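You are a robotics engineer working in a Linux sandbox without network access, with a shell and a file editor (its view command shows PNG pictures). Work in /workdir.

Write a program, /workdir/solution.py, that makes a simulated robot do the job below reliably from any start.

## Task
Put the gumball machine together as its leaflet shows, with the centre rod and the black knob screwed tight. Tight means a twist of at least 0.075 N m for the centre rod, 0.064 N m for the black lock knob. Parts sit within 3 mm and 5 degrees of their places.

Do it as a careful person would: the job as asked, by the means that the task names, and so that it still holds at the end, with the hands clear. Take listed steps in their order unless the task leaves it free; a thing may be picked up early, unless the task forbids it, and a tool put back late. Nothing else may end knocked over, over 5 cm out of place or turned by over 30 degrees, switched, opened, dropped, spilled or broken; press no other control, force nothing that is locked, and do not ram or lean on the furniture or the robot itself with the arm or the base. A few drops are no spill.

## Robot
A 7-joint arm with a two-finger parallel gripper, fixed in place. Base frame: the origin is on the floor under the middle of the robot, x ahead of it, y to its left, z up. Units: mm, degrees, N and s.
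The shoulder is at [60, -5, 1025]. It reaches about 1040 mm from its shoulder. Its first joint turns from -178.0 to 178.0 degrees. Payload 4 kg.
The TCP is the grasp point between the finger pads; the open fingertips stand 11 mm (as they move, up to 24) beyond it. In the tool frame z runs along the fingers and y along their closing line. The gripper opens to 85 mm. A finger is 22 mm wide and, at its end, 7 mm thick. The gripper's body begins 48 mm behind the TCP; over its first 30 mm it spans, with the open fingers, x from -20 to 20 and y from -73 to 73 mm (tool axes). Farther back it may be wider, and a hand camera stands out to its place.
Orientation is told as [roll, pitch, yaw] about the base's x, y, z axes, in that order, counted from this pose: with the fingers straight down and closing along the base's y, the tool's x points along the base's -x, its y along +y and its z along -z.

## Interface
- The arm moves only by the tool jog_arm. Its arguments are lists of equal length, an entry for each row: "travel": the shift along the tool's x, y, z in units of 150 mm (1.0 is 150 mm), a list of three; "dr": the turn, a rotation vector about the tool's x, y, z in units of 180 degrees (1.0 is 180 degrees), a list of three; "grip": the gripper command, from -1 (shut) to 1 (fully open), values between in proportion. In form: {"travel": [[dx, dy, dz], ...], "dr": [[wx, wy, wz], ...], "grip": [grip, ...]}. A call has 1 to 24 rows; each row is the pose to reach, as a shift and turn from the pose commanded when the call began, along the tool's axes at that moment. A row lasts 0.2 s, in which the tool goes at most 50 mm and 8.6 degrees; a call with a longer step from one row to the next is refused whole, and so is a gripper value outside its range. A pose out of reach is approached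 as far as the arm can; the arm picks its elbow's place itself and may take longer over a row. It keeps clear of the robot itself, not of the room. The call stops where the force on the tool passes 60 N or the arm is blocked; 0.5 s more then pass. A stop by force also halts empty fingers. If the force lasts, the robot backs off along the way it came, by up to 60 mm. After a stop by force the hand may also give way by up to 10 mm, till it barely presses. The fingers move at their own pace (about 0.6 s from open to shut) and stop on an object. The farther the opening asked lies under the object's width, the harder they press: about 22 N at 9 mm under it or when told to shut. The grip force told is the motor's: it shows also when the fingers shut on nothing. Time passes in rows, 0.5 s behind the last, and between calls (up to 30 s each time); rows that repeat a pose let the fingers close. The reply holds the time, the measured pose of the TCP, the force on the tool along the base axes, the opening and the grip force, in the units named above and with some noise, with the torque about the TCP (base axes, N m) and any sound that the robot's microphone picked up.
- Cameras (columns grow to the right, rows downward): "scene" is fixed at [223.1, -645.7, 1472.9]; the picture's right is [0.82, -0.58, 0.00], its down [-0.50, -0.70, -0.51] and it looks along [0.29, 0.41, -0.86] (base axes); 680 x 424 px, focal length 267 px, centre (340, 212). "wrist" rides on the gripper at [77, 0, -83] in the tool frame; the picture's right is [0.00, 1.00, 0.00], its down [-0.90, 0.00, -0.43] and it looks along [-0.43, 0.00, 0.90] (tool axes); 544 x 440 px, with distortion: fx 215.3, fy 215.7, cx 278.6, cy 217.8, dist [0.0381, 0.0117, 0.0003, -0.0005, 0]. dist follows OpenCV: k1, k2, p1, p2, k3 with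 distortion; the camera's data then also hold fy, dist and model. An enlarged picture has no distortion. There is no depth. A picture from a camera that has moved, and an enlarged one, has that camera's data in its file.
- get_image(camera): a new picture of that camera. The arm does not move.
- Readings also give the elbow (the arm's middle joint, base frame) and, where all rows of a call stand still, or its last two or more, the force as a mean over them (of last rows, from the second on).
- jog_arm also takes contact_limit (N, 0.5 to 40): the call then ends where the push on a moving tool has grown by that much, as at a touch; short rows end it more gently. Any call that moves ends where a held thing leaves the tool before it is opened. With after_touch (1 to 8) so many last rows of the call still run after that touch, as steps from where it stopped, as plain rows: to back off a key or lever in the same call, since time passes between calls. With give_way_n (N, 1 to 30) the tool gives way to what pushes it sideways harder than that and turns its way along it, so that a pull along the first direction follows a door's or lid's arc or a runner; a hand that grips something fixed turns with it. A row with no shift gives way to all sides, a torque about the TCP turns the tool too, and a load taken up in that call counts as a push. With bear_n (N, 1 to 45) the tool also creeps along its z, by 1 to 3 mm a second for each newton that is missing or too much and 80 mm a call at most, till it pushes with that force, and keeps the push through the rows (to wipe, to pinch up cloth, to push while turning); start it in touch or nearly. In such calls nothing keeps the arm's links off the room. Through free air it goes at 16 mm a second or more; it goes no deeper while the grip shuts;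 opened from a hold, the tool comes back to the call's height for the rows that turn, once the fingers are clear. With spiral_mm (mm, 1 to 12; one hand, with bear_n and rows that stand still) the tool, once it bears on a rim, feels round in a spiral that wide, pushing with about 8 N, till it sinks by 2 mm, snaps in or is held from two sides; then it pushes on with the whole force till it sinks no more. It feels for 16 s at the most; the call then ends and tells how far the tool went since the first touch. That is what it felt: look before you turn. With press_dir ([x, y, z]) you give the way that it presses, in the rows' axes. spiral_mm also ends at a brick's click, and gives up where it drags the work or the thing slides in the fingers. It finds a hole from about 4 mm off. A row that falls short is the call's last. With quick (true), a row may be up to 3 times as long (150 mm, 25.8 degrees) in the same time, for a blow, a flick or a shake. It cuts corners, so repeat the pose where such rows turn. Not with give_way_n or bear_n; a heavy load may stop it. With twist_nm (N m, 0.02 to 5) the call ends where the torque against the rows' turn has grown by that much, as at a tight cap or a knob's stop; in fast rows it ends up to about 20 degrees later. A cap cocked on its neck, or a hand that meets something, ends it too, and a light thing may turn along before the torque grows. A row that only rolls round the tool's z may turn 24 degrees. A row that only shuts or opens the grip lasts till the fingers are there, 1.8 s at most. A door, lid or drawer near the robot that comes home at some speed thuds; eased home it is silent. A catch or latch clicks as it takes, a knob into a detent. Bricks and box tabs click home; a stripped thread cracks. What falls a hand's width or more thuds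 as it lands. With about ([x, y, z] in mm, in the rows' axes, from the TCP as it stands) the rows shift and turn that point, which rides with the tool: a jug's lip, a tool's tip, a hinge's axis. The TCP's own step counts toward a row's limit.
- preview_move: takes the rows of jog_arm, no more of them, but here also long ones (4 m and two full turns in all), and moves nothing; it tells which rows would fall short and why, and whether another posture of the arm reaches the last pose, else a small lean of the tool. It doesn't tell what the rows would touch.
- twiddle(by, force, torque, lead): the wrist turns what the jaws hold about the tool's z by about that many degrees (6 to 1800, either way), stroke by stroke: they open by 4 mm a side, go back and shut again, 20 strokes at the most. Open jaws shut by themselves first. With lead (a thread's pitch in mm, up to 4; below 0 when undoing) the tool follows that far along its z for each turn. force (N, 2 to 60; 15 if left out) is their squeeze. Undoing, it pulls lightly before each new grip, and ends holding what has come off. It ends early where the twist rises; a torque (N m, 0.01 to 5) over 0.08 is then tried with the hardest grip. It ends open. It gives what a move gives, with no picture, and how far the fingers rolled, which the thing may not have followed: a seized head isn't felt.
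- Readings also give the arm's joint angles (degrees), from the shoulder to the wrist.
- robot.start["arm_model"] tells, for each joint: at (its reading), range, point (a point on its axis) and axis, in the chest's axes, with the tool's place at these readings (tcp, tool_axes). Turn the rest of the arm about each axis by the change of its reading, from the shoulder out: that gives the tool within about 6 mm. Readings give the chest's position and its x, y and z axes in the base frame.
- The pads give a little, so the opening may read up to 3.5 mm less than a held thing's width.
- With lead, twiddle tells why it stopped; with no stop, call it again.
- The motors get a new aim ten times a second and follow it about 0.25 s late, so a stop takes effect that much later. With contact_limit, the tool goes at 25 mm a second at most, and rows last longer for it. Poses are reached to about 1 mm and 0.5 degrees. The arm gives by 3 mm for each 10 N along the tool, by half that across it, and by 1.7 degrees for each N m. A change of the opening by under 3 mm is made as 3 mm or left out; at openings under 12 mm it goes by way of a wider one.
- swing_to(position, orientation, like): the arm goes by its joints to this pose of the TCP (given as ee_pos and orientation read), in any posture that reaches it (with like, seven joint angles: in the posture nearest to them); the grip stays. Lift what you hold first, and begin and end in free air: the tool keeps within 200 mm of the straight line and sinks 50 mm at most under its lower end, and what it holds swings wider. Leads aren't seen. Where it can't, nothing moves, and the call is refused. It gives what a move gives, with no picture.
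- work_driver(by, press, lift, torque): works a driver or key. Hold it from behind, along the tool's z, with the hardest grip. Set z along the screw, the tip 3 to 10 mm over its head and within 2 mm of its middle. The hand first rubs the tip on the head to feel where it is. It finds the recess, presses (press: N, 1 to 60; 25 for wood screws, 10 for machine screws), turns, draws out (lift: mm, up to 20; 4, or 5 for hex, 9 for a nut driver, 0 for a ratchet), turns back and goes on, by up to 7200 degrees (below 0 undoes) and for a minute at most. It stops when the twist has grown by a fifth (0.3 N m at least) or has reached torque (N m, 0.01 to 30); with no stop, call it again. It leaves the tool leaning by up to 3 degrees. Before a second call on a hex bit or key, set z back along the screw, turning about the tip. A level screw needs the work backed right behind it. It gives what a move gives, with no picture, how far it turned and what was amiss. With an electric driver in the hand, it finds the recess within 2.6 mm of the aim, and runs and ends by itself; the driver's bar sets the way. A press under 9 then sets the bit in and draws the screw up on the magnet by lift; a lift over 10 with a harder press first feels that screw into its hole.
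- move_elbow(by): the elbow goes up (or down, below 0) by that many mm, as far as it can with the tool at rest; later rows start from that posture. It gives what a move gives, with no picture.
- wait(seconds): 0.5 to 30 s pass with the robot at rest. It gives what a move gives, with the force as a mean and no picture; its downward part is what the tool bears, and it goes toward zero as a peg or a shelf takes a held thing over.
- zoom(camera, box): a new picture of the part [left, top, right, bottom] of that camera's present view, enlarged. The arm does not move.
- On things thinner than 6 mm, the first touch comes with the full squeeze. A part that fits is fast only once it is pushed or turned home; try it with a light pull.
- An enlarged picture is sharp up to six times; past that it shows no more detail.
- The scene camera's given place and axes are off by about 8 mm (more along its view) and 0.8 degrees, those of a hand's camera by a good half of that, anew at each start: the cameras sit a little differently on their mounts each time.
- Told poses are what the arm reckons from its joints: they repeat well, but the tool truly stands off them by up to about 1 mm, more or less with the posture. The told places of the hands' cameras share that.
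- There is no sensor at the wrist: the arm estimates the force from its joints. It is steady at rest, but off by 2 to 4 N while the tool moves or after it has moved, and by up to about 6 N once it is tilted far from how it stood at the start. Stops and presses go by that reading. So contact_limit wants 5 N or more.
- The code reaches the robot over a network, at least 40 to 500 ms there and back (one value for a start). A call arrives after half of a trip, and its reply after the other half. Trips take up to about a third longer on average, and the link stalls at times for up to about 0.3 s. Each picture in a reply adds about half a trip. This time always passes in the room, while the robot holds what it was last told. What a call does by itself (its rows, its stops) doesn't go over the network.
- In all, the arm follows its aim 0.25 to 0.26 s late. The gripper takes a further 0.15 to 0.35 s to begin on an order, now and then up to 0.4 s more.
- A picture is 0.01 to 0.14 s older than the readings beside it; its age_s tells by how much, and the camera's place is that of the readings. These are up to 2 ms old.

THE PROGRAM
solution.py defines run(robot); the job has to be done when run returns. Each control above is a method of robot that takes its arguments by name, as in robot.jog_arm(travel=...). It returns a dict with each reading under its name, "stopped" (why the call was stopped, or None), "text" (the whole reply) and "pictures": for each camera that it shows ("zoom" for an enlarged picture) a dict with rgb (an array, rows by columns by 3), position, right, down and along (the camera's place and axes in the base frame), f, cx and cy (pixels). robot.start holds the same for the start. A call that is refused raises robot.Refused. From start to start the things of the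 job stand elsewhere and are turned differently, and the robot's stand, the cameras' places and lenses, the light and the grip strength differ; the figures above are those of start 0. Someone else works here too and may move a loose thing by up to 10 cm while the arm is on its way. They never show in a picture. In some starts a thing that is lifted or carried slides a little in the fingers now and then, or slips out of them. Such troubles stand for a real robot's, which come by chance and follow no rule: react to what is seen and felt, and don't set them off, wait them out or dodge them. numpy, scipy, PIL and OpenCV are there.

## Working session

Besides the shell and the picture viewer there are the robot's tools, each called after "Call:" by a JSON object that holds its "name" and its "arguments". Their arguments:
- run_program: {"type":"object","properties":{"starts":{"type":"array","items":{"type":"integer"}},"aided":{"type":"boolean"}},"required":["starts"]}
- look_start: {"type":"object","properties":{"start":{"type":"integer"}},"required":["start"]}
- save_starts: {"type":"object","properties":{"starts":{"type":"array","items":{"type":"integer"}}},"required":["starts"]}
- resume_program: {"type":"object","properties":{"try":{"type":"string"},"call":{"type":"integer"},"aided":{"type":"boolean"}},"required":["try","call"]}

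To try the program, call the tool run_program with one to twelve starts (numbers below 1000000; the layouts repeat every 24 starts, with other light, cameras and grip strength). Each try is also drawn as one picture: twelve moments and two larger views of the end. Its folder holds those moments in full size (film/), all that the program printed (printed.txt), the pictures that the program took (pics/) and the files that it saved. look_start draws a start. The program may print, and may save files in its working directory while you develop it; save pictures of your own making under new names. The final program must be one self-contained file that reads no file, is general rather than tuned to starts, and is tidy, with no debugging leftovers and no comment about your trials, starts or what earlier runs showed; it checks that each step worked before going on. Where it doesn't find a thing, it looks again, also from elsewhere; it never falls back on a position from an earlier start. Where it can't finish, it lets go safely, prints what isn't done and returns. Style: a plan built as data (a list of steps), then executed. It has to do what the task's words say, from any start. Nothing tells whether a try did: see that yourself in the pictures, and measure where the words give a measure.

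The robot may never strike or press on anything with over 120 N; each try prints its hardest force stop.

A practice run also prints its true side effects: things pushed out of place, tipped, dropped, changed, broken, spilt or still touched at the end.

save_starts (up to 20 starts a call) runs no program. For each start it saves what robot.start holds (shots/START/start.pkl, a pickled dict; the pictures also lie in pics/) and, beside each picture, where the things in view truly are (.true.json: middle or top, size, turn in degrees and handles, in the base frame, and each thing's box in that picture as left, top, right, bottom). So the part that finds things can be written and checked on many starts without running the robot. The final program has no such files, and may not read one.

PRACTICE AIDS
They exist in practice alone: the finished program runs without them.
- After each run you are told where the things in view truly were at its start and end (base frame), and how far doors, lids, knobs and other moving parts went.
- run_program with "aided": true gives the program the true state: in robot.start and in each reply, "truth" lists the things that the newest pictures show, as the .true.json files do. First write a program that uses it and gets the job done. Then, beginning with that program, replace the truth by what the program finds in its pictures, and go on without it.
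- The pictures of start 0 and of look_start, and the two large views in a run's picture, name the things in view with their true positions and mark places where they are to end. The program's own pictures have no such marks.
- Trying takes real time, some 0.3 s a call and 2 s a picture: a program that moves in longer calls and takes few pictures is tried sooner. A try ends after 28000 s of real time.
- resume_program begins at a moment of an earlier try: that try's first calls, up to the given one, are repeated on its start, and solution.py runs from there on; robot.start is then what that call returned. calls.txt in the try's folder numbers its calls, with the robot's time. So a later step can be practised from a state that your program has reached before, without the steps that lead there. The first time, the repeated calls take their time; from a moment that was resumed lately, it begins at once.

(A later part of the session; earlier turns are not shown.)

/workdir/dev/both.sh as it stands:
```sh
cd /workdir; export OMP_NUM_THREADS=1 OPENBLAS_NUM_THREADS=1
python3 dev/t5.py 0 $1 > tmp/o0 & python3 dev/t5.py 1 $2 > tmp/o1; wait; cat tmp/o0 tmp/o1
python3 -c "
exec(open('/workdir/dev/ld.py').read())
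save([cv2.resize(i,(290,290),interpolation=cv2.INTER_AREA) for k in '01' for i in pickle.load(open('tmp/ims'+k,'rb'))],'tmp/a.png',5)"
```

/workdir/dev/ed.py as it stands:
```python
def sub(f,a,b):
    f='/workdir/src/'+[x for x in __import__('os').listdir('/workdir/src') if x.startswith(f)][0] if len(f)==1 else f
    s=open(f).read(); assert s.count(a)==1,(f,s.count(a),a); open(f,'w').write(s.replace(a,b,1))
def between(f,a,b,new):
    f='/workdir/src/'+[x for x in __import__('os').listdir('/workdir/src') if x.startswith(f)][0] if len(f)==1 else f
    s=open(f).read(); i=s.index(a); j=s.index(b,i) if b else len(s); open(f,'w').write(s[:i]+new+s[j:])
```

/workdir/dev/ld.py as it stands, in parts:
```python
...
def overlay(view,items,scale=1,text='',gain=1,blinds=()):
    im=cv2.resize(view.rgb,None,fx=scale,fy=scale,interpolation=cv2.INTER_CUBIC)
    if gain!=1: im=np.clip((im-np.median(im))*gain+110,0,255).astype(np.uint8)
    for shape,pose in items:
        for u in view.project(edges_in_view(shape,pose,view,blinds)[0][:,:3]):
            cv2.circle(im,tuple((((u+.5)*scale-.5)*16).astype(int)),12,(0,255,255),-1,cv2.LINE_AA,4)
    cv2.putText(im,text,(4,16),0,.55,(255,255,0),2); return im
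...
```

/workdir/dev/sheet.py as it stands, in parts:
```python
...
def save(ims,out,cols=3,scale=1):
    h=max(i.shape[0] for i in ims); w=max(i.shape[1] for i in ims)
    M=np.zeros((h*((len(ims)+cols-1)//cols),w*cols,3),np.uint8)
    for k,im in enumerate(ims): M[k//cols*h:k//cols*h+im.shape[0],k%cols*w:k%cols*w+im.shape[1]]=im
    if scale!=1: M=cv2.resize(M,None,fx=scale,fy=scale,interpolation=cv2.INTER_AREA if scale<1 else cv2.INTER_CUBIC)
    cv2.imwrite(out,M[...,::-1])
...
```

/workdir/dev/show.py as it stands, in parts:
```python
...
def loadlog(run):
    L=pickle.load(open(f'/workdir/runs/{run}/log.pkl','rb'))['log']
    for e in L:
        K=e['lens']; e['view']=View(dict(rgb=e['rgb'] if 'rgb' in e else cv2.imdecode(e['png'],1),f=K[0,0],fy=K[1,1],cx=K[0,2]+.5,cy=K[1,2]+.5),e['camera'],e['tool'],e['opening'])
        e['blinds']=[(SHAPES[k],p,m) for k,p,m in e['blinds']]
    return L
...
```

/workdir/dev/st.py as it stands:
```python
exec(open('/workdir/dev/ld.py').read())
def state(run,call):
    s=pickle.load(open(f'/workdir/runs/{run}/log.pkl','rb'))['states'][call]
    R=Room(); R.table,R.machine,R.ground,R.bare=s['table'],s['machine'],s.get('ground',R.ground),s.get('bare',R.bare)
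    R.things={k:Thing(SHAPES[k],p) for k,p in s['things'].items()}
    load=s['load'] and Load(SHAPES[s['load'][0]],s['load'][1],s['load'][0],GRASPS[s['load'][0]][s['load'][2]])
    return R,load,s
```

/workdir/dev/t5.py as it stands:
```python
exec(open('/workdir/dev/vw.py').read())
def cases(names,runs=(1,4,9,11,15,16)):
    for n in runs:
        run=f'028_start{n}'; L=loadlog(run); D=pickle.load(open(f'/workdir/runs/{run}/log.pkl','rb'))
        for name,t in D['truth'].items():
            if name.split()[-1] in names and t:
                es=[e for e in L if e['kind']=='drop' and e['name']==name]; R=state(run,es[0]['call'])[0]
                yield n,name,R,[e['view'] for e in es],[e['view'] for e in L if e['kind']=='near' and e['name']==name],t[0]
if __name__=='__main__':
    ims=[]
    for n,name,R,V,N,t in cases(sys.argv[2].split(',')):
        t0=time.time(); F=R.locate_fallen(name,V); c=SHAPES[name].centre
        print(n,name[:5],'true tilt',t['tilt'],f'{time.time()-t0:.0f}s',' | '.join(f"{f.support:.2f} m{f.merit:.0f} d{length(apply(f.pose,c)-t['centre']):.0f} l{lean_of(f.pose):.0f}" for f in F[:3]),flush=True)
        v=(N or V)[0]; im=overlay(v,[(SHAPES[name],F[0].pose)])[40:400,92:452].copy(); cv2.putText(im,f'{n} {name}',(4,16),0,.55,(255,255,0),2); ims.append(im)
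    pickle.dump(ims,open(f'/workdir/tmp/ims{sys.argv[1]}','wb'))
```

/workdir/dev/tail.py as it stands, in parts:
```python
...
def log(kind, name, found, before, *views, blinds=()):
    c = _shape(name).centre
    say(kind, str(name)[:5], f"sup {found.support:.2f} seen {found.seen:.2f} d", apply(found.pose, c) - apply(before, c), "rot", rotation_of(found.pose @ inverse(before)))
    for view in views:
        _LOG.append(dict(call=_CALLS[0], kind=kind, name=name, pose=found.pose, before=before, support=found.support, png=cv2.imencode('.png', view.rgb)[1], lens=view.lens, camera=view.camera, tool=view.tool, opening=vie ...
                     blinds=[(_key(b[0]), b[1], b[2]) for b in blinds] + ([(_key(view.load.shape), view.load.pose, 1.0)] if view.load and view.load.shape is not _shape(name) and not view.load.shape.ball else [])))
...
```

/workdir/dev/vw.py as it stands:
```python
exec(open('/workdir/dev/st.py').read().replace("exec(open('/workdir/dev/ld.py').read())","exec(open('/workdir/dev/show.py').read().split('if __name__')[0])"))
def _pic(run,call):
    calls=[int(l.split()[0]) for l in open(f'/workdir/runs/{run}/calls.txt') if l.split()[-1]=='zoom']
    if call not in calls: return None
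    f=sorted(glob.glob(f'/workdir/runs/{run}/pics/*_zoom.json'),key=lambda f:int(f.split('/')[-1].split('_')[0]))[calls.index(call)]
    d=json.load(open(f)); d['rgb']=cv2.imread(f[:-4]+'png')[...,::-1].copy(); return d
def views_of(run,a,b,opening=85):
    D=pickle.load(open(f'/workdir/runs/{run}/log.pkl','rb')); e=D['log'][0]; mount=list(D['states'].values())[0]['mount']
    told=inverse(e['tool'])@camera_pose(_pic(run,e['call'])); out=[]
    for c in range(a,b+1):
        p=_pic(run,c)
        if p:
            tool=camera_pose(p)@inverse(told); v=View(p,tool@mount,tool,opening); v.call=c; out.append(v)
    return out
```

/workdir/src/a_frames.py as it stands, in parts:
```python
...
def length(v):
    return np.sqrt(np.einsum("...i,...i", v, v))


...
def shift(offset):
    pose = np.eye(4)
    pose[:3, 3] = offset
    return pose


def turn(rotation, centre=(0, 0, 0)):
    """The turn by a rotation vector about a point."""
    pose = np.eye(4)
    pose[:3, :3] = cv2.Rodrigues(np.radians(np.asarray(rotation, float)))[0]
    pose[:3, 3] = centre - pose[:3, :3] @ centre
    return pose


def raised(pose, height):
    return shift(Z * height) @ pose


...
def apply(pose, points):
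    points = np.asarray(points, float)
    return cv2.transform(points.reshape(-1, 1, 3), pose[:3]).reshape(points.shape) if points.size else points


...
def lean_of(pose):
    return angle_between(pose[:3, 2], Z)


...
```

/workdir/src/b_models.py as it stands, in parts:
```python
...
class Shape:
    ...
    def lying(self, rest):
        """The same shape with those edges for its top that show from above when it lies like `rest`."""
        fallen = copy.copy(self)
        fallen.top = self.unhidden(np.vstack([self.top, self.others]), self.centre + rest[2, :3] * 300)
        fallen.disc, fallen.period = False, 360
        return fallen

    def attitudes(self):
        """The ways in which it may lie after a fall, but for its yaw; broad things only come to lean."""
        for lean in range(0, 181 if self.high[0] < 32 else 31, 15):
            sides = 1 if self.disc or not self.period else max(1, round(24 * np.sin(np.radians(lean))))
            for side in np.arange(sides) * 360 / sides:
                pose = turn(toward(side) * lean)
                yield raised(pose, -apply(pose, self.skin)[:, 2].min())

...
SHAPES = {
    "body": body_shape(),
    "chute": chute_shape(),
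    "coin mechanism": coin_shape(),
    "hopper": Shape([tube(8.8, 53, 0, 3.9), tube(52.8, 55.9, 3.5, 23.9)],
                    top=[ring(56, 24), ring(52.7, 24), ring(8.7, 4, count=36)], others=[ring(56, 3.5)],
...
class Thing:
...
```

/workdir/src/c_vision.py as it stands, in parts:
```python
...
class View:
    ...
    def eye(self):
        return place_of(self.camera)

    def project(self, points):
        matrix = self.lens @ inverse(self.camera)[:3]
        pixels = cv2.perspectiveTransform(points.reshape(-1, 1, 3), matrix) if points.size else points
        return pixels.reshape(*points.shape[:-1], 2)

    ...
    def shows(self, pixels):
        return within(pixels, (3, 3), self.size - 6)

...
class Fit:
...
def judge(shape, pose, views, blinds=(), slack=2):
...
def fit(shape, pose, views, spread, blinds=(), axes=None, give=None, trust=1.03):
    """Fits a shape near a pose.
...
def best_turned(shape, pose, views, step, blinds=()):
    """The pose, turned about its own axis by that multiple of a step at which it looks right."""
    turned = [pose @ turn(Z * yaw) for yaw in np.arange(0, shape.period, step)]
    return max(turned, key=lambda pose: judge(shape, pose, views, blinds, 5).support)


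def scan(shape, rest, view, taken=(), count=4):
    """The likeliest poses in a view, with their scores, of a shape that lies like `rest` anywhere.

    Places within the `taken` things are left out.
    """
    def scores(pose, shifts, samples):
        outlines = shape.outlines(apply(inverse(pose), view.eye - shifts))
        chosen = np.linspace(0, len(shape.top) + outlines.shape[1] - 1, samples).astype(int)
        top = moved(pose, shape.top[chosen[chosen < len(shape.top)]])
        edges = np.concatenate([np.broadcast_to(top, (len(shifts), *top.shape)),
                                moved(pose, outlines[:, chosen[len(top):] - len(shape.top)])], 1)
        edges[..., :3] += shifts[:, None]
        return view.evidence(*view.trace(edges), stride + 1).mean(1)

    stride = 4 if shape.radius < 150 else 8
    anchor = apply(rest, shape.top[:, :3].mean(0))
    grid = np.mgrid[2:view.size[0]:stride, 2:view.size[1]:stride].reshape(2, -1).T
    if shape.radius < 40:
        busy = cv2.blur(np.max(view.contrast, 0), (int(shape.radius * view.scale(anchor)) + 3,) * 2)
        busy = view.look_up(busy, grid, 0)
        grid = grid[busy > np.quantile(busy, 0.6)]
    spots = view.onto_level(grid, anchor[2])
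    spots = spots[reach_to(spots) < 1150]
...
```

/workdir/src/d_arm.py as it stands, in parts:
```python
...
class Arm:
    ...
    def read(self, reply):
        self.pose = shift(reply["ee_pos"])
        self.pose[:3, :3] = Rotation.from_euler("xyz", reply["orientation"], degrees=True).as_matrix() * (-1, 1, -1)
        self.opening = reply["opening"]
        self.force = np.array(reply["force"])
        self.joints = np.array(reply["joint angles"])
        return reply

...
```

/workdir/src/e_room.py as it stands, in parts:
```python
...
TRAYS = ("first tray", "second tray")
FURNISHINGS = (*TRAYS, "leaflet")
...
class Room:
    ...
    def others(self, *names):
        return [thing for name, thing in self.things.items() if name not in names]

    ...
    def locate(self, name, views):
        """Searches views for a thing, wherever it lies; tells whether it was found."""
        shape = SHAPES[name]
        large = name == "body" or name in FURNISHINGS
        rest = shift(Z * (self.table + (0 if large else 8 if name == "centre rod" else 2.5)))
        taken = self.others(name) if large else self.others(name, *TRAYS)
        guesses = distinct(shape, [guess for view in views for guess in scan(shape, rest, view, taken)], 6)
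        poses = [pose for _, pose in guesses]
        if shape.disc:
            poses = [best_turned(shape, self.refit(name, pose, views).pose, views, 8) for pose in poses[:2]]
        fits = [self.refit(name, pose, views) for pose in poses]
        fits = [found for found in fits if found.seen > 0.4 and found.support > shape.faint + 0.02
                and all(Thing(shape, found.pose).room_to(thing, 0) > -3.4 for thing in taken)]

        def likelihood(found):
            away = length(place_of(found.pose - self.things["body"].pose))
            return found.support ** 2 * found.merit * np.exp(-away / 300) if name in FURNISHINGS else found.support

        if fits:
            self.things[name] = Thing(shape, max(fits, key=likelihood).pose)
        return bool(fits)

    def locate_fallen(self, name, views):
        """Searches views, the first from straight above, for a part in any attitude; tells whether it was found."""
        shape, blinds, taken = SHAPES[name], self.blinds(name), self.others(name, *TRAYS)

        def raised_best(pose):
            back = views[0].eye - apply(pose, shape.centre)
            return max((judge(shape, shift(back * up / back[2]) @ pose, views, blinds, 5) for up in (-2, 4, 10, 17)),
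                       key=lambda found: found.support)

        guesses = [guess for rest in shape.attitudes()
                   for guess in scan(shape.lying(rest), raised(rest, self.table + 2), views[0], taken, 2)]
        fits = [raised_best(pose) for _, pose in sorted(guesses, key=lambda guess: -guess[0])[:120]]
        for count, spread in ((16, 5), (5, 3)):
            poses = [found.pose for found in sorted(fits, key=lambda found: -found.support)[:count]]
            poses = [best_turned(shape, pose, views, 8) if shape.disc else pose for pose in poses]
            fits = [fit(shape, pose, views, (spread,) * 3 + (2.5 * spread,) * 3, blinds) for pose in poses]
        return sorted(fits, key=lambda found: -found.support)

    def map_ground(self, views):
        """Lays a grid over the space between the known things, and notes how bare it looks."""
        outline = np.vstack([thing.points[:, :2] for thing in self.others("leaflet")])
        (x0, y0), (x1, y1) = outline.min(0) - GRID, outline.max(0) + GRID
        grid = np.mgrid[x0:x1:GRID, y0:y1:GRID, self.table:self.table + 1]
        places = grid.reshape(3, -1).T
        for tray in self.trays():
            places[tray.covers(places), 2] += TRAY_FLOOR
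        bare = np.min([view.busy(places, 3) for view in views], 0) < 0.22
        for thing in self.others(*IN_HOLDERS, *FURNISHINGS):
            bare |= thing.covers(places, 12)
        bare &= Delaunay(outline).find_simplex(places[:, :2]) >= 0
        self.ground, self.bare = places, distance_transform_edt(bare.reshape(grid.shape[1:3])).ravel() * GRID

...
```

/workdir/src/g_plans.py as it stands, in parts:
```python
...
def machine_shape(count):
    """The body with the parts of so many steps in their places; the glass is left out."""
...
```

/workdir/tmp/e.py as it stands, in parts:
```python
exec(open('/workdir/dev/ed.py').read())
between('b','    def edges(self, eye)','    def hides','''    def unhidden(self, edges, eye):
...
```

View /workdir/tmp/a.png

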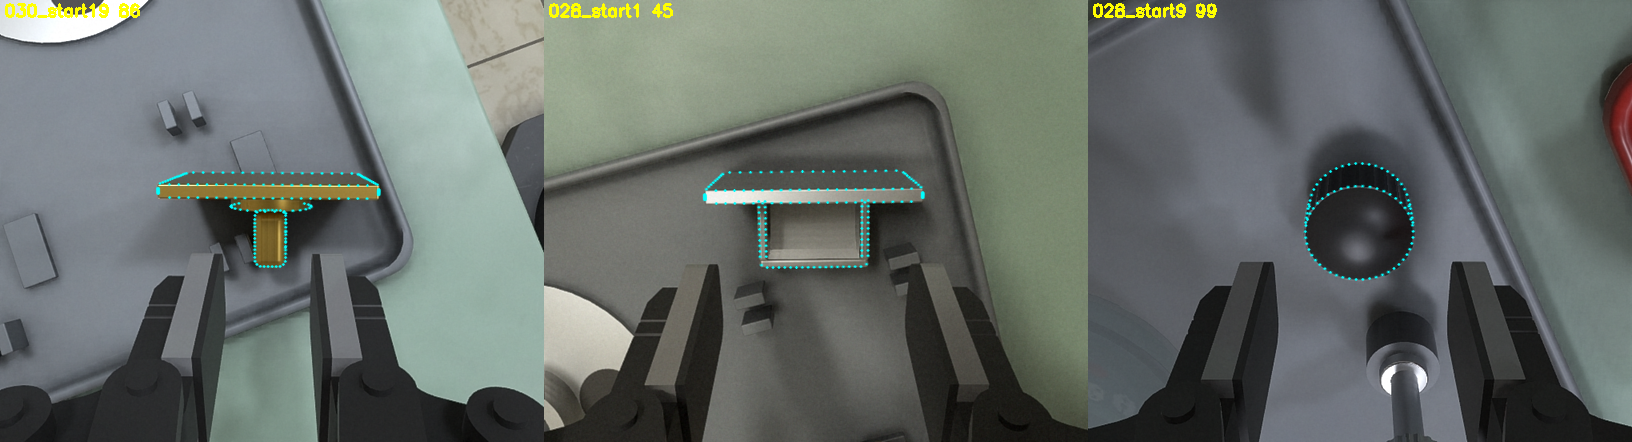

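```bash
cd /workdir && python3 - <<'E'
exec(open('/workdir/dev/ed.py').read())
sub('c','def scan(shape, rest, view, taken=(), count=4):','def scan(shape, rest, view, taken=(), count=4, coarse=False):')
sub('c','stride = 4 if shape.radius < 150 else 8','stride = 8 if coarse else 4')
sub('e','for guess in scan(shape, rest, view, taken)], 6)','for guess in scan(shape, rest, view, taken, coarse=name in FURNISHINGS)], 6)')
between('e','    def locate_fallen','    def map_ground','''    def fallen_fits(self, name, views):
        shape, blinds, taken = SHAPES[name], self.blinds(name), self.others(name, *TRAYS)

        def raised_best(pose):
            back = views[0].eye - apply(pose, shape.centre)
            return max((judge(shape, shift(back * up / back[2]) @ pose, views, blinds, 9) for up in (-2, 4, 10, 17)),
                       key=lambda found: found.support)

        def improved(poses, spread):
            poses = [best_turned(shape, pose, views, 8) if shape.disc else pose for pose in poses]
            fits = [fit(shape, pose, views, (spread,) * 3 + (2.5 * spread,) * 3, blinds) for pose in poses]
            return sorted(fits, key=lambda found: -found.merit)

        guesses = [guess for rest in shape.attitudes()
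                   for guess in scan(shape.lying(rest), raised(rest, self.table + 2), views[0], taken, 2, coarse=True)]
        fits = [raised_best(pose) for _, pose in sorted(guesses, key=lambda guess: -guess[0])[:120]]
        fits = improved([found.pose for found in sorted(fits, key=lambda found: -found.support)[:16]], 5)
        twins = [found.pose @ turn(axis * 180, shape.solids[0, :3]) for found in fits[:2] for axis in (X, Y, Z)]
        fits += improved([found.pose for found in fits[:5]] + twins, 3)
        return sorted(fits, key=lambda found: -found.merit)

''')
E
python3 -c "
exec(open('/workdir/dev/ld.py').read())
print({k:round(s.radius) for k,s in SHAPES.items()}, [round(machine_shape(i).radius) for i in range(10)])"
cat > dev/t6.py <<'E'
exec(open('/workdir/dev/vw.py').read())
def cases(names,runs):
    for n in runs:
        run=f'030_start{n}'; L=loadlog(run); D=pickle.load(open(f'/workdir/runs/{run}/log.pkl','rb'))
        for name,t in D['truth'].items():
            if name.split()[-1] in names and t:
                es=[e for e in L if e['kind']=='drop' and e['name']==name]; R=state(run,es[0]['call'])[0]
                yield n,name,R,{k:[e['view'] for e in L if e['kind']==k and e['name']==name] for k in ('drop','tile1','tile2')},t[0]
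if __name__=='__main__':
    ims=[]
    for n,name,R,V,t in cases(sys.argv[2].split(','),(0,2,8,17,18,19)):
        c=SHAPES[name].centre; out=[]
        for k,views in V.items():
            if not views: continue
            t0=time.time(); F=R.fallen_fits(name,views)
            px=views[0].project(np.array(t['centre'])); inside=views[0].shows(px)
            f=F[0] if F else Fit(np.eye(4),0,0,0)
            out.append(f"{'in ' if inside else 'out'} {time.time()-t0:.0f}s s{f.support:.2f} m{f.merit:.0f} v{f.seen:.1f} d{length(apply(f.pose,c)-t['centre']):.0f} l{lean_of(f.pose):.0f} b{Thing(SHAPES[name],f.pose).bottom-R.table:.0f}")
            if k=='drop': im=overlay(views[0],[(SHAPES[name],f.pose)],text=f'{n} {name}'); ims.append(im)
        print(n,name[:5],t['tilt'],' | '.join(out),flush=True)
    pickle.dump(ims,open(f'/workdir/tmp/ims{sys.argv[1]}','wb'))
E
sed -i 's/t5.py/t6.py/g; s/(290,290)/(326,264)/' dev/both.sh; time sh dev/both.sh chute,knob mechanism,rod
```

```text
{'body': 108, 'chute': 37, 'coin mechanism': 40, 'hopper': 80, 'dosing wheel': 66, 'brush plate': 71, 'centre rod': 63, 'globe': 101, 'lid': 51, 'knob': 22, 'first tray': 199, 'second tray': 199, 'leaflet': 263} [108, 111, 111, 111, 111, 111, 152, 152, 152, 156]
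Still running in the background as job /tmp/bash_jobs.1000/a1a4e1741083 (pid 6644).
```

```bash
cat /tmp/bash_jobs.1000/a1a4e1741083/stdout /tmp/bash_jobs.1000/a1a4e1741083/stderr
```

```text
{'body': 108, 'chute': 37, 'coin mechanism': 40, 'hopper': 80, 'dosing wheel': 66, 'brush plate': 71, 'centre rod': 63, 'globe': 101, 'lid': 51, 'knob': 22, 'first tray': 199, 'second tray': 199, 'leaflet': 263} [108, 111, 111, 111, 111, 111, 152, 152, 152, 156]
0 chute 17 in  48s s0.53 m215 v1.0 d2 l14 b3 | out 46s s0.35 m62 v1.0 d109 l130 b0 | out 47s s0.27 m38 v1.0 d162 l120 b13
0 knob 0 in  8s s0.59 m104 v1.0 d2 l2 b2 | in  6s s0.58 m83 v0.9 d1 l1 b3 | out 8s s0.34 m40 v0.9 d139 l89 b11
2 chute 4 in  44s s0.62 m263 v1.0 d1 l5 b11 | in  46s s0.40 m86 v1.0 d9 l113 b-3 | out 50s s0.32 m59 v1.0 d180 l72 b3
8 chute 73 in  51s s0.64 m231 v1.0 d1 l73 b4 | in  46s s0.63 m227 v0.9 d1 l72 b4 | out 48s s0.41 m105 v1.0 d253 l82 b2
8 knob 0 in  8s s0.71 m134 v1.0 d1 l2 b3 | in  6s s0.70 m45 v1.0 d1 l2 b3 | out 8s s0.48 m50 v0.7 d165 l83 b-8
17 chute 145 in  48s s0.59 m143 v1.0 d1 l145 b-0 | in  46s s0.36 m70 v1.0 d175 l69 b-16 | out 46s s0.35 m62 v1.0 d126 l78 b-5
17 knob 0 in  8s s0.58 m101 v1.0 d1 l1 b-1 | in  8s s0.52 m85 v1.0 d1 l0 b-0 | out 7s s0.43 m54 v1.0 d209 l116 b9
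18 chute 21 in  35s s0.56 m215 v1.0 d1 l21 b-0 | out 39s s0.27 m48 v1.0 d163 l67 b-7 | out 34s s0.40 m132 v1.0 d111 l0 b15
18 knob 0 in  7s s0.61 m110 v1.0 d1 l2 b-1 | out 6s s0.36 m35 v1.0 d96 l119 b14 | in  5s s0.57 m55 v0.8 d1 l2 b-0
19 chute 90 in  37s s0.62 m257 v1.0 d1 l91 b-1 | in  35s s0.64 m238 v1.0 d1 l91 b-1 | out 39s s0.30 m66 v1.0 d173 l107 b20
19 knob 17 in  7s s0.56 m99 v1.0 d1 l16 b4 | out 7s s0.34 m36 v0.8 d59 l1 b7 | out 7s s0.46 m66 v1.0 d181 l77 b0
0 coin  7 out 25s s0.37 m44 v0.4 d21 l172 b-3 | in  34s s0.54 m188 v1.0 d1 l7 b0 | out 22s s0.26 m9 v0.3 d168 l79 b4
0 centr 90 in  22s s0.49 m174 v1.0 d1 l89 b4 | in  23s s0.38 m123 v1.0 d1 l90 b5 | out 22s s0.33 m46 v0.8 d214 l41 b-15
2 coin  13 in  24s s0.55 m243 v1.0 d0 l13 b5 | out 22s s0.26 m25 v0.4 d228 l97 b12 | out 25s s0.25 m24 v0.5 d109 l151 b1
2 centr 0 in  23s s0.42 m108 v1.0 d1 l1 b4 | out 21s s0.28 m56 v0.9 d207 l91 b-2 | out 22s s0.23 m46 v1.0 d255 l89 b-7
8 coin  90 in  37s s0.55 m239 v1.0 d1 l89 b4 | out 26s s0.57 m122 v0.5 d2 l101 b3 | out 23s s0.30 m30 v0.4 d266 l80 b-6
8 centr 90 in  25s s0.36 m101 v0.9 d1 l90 b4 | in  21s s0.45 m165 v1.0 d1 l90 b5 | out 24s s0.24 m47 v1.0 d146 l90 b-6
17 centr 87 out 21s s0.23 m38 v1.0 d153 l90 b-7 | in  20s s0.38 m112 v0.9 d1 l87 b4 | out 25s s0.22 m39 v1.0 d204 l97 b7
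18 coin  34 in  29s s0.60 m170 v1.0 d1 l34 b-0 | in  23s s0.28 m27 v0.8 d10 l95 b-3 | out 19s s0.41 m29 v0.2 d52 l99 b9
18 centr 90 in  25s s0.38 m93 v1.0 d128 l3 b3 | in  21s s0.35 m110 v1.0 d2 l90 b0 | out 19s s0.25 m53 v1.0 d330 l92 b-6
19 centr 93 in  18s s0.46 m160 v1.0 d2 l94 b3 | in  18s s0.41 m101 v0.8 d2 l93 b4 | out 19s s0.24 m45 v1.0 d162 l97 b10

real	14m53.442s
user	26m11.653s
sys	0m1.436s
```

View /workdir/tmp/a.png

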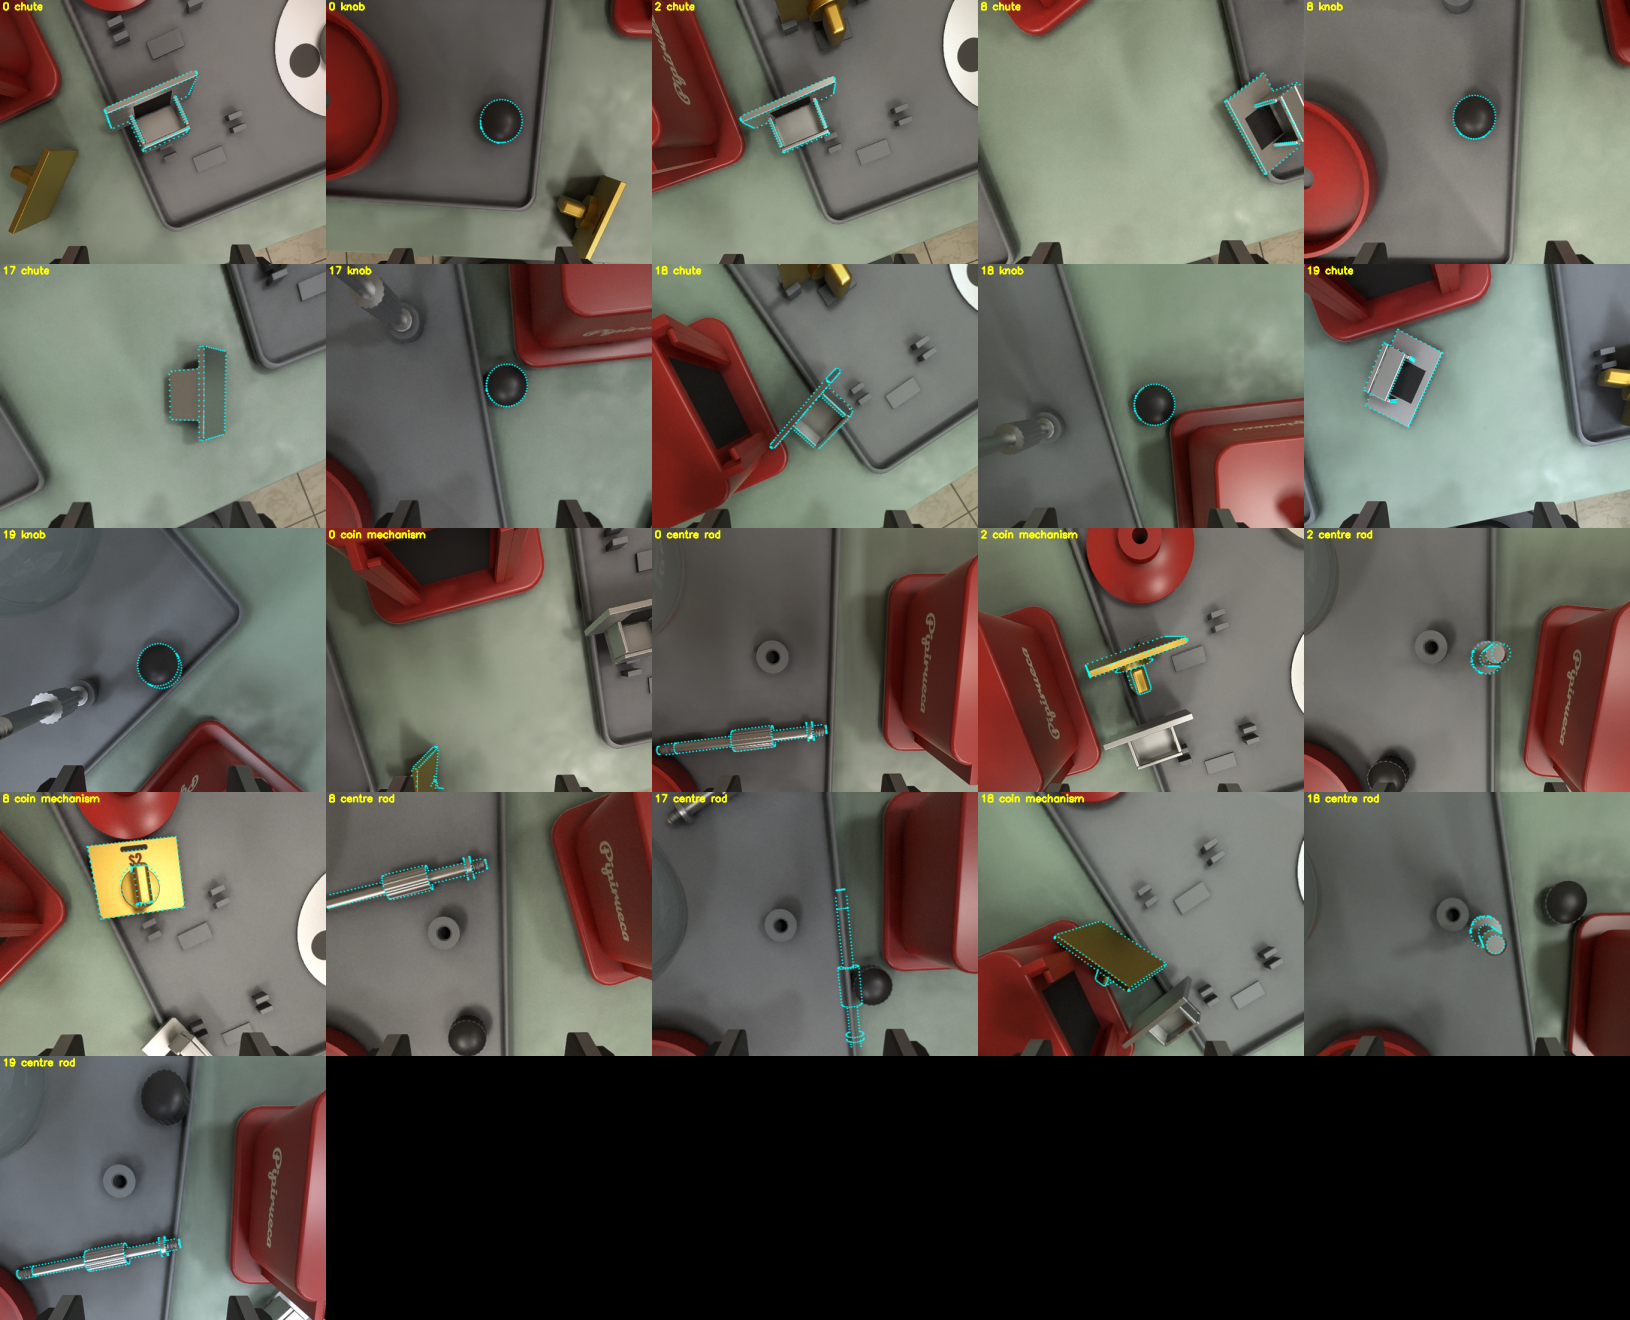

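```bash
cd /workdir && rm tmp/a.png; time sh dev/both.sh lid,globe wheel,hopper
```

```text
0 lid 12 in  3s s0.70 m237 v1.0 d1 l12 b4 | out 3s s0.12 m-3 v0.8 d59 l149 b7
0 globe 0 in  13s s0.27 m100 v1.0 d1 l0 b4 | out 15s s0.27 m93 v0.9 d160 l5 b17
2 lid 19 in  3s s0.70 m236 v1.0 d1 l19 b4 | in  3s s0.79 m105 v0.6 d2 l18 b4
2 globe 0 in  14s s0.28 m96 v0.9 d39 l9 b4 | out 11s s0.29 m62 v0.6 d223 l144 b-51
8 lid 15 in  3s s0.72 m244 v1.0 d1 l15 b4 | out 3s s0.21 m4 v0.5 d68 l27 b16
8 globe 5 in  14s s0.31 m132 v1.0 d1 l5 b4 | out 13s s0.12 m-24 v0.9 d137 l15 b6
17 lid 8 in  4s s0.68 m214 v1.0 d1 l8 b7 | out 3s s0.13 m-4 v0.9 d43 l54 b7
17 globe 9 in  14s s0.29 m111 v1.0 d1 l9 b4 | out 12s s0.11 m-24 v0.9 d103 l14 b-7
18 lid 11 in  3s s0.79 m273 v1.0 d0 l11 b3 | out 3s s0.81 m73 v0.4 d1 l11 b3
18 globe 0 in  13s s0.35 m175 v1.0 d1 l0 b4 | out 14s s0.10 m-30 v0.7 d177 l14 b-3
19 lid 23 in  3s s0.73 m234 v1.0 d1 l23 b-1 | in  2s s0.73 m63 v0.4 d0 l22 b-1
19 globe 0 in  14s s0.33 m153 v1.0 d1 l0 b4 | out 14s s0.11 m-26 v0.8 d199 l15 b-3
0 dosin 0 in  7s s0.72 m464 v1.0 d0 l0 b4 | out 6s s0.67 m183 v0.4 d1 l3 b2
2 dosin 12 in  7s s0.77 m503 v1.0 d1 l11 b4 | out 7s s0.15 m-1 v0.8 d105 l11 b2
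8 dosin 0 in  8s s0.75 m486 v1.0 d1 l0 b4 | in  7s s0.72 m377 v0.9 d1 l0 b4
8 hoppe 0 in  6s s0.72 m403 v1.0 d1 l0 b4 | out 4s s0.23 m21 v0.5 d27 l5 b17
17 dosin 0 in  8s s0.75 m483 v1.0 d1 l0 b3 | out 8s s0.11 m-15 v0.9 d198 l154 b-6
17 hoppe 0 in  6s s0.70 m385 v1.0 d1 l0 b4 | out 4s s0.16 m3 v0.7 d47 l45 b-19
18 dosin 8 in  8s s0.79 m518 v1.0 d0 l8 b3 | out 7s s0.12 m-9 v1.0 d117 l162 b-7
18 hoppe 0 in  5s s0.71 m400 v1.0 d1 l0 b4 | out 4s s0.60 m106 v0.4 d0 l0 b3
19 dosin 0 in  8s s0.77 m505 v1.0 d1 l0 b4 | in  7s s0.77 m218 v0.5 d1 l1 b4
19 hoppe 5 in  6s s0.72 m405 v1.0 d1 l5 b4 | out 4s s0.19 m15 v0.7 d45 l15 b12
real	3m23.365s
user	5m29.563s
sys	0m2.418s
```

```bash
cd /workdir && cat > tmp/t.py <<'E'
exec(open('/workdir/dev/t6.py').read().split("if __name__")[0])
ims=[]
for n,name,R,V,t in cases(['globe'],(0,2)):
    for k in ('tile2',) if n==0 else ('drop',):
        F=R.fallen_fits(name,V[k])
        ims+=[overlay(v,[(SHAPES[name],F[0].pose)],text=f'{n} {k}') for v in V[k]]
        T=shift(np.array(t['centre'])-SHAPES[name].centre); print(judge(SHAPES[name],T,V[k]), fit(SHAPES[name],T,V[k],(3,3,3,5,5,5)).support)
save(ims,'tmp/a.png',3)
E
rm -f tmp/a.png; python3 tmp/t.py
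```

```text
Fit(pose=array([[   1.,    0.,    0.,  616.],
       [   0.,    1.,    0., -434.],
       [   0.,    0.,    1.,  744.],
       [   0.,    0.,    0.,    1.]]), support=np.float64(0.2158169986990591), seen=0.06963788300835655, merit=np.float64(3.9490199219435453)) 0.3572016582467858
Fit(pose=array([[   1.,    0.,    0.,  550.],
       [   0.,    1.,    0., -410.],
       [   0.,    0.,    1.,  744.],
       [   0.,    0.,    0.,    1.]]), support=np.float64(0.1625699811501873), seen=0.8913649025069638, merit=np.float64(8.585297125577931)) 0.18425614540171145
```

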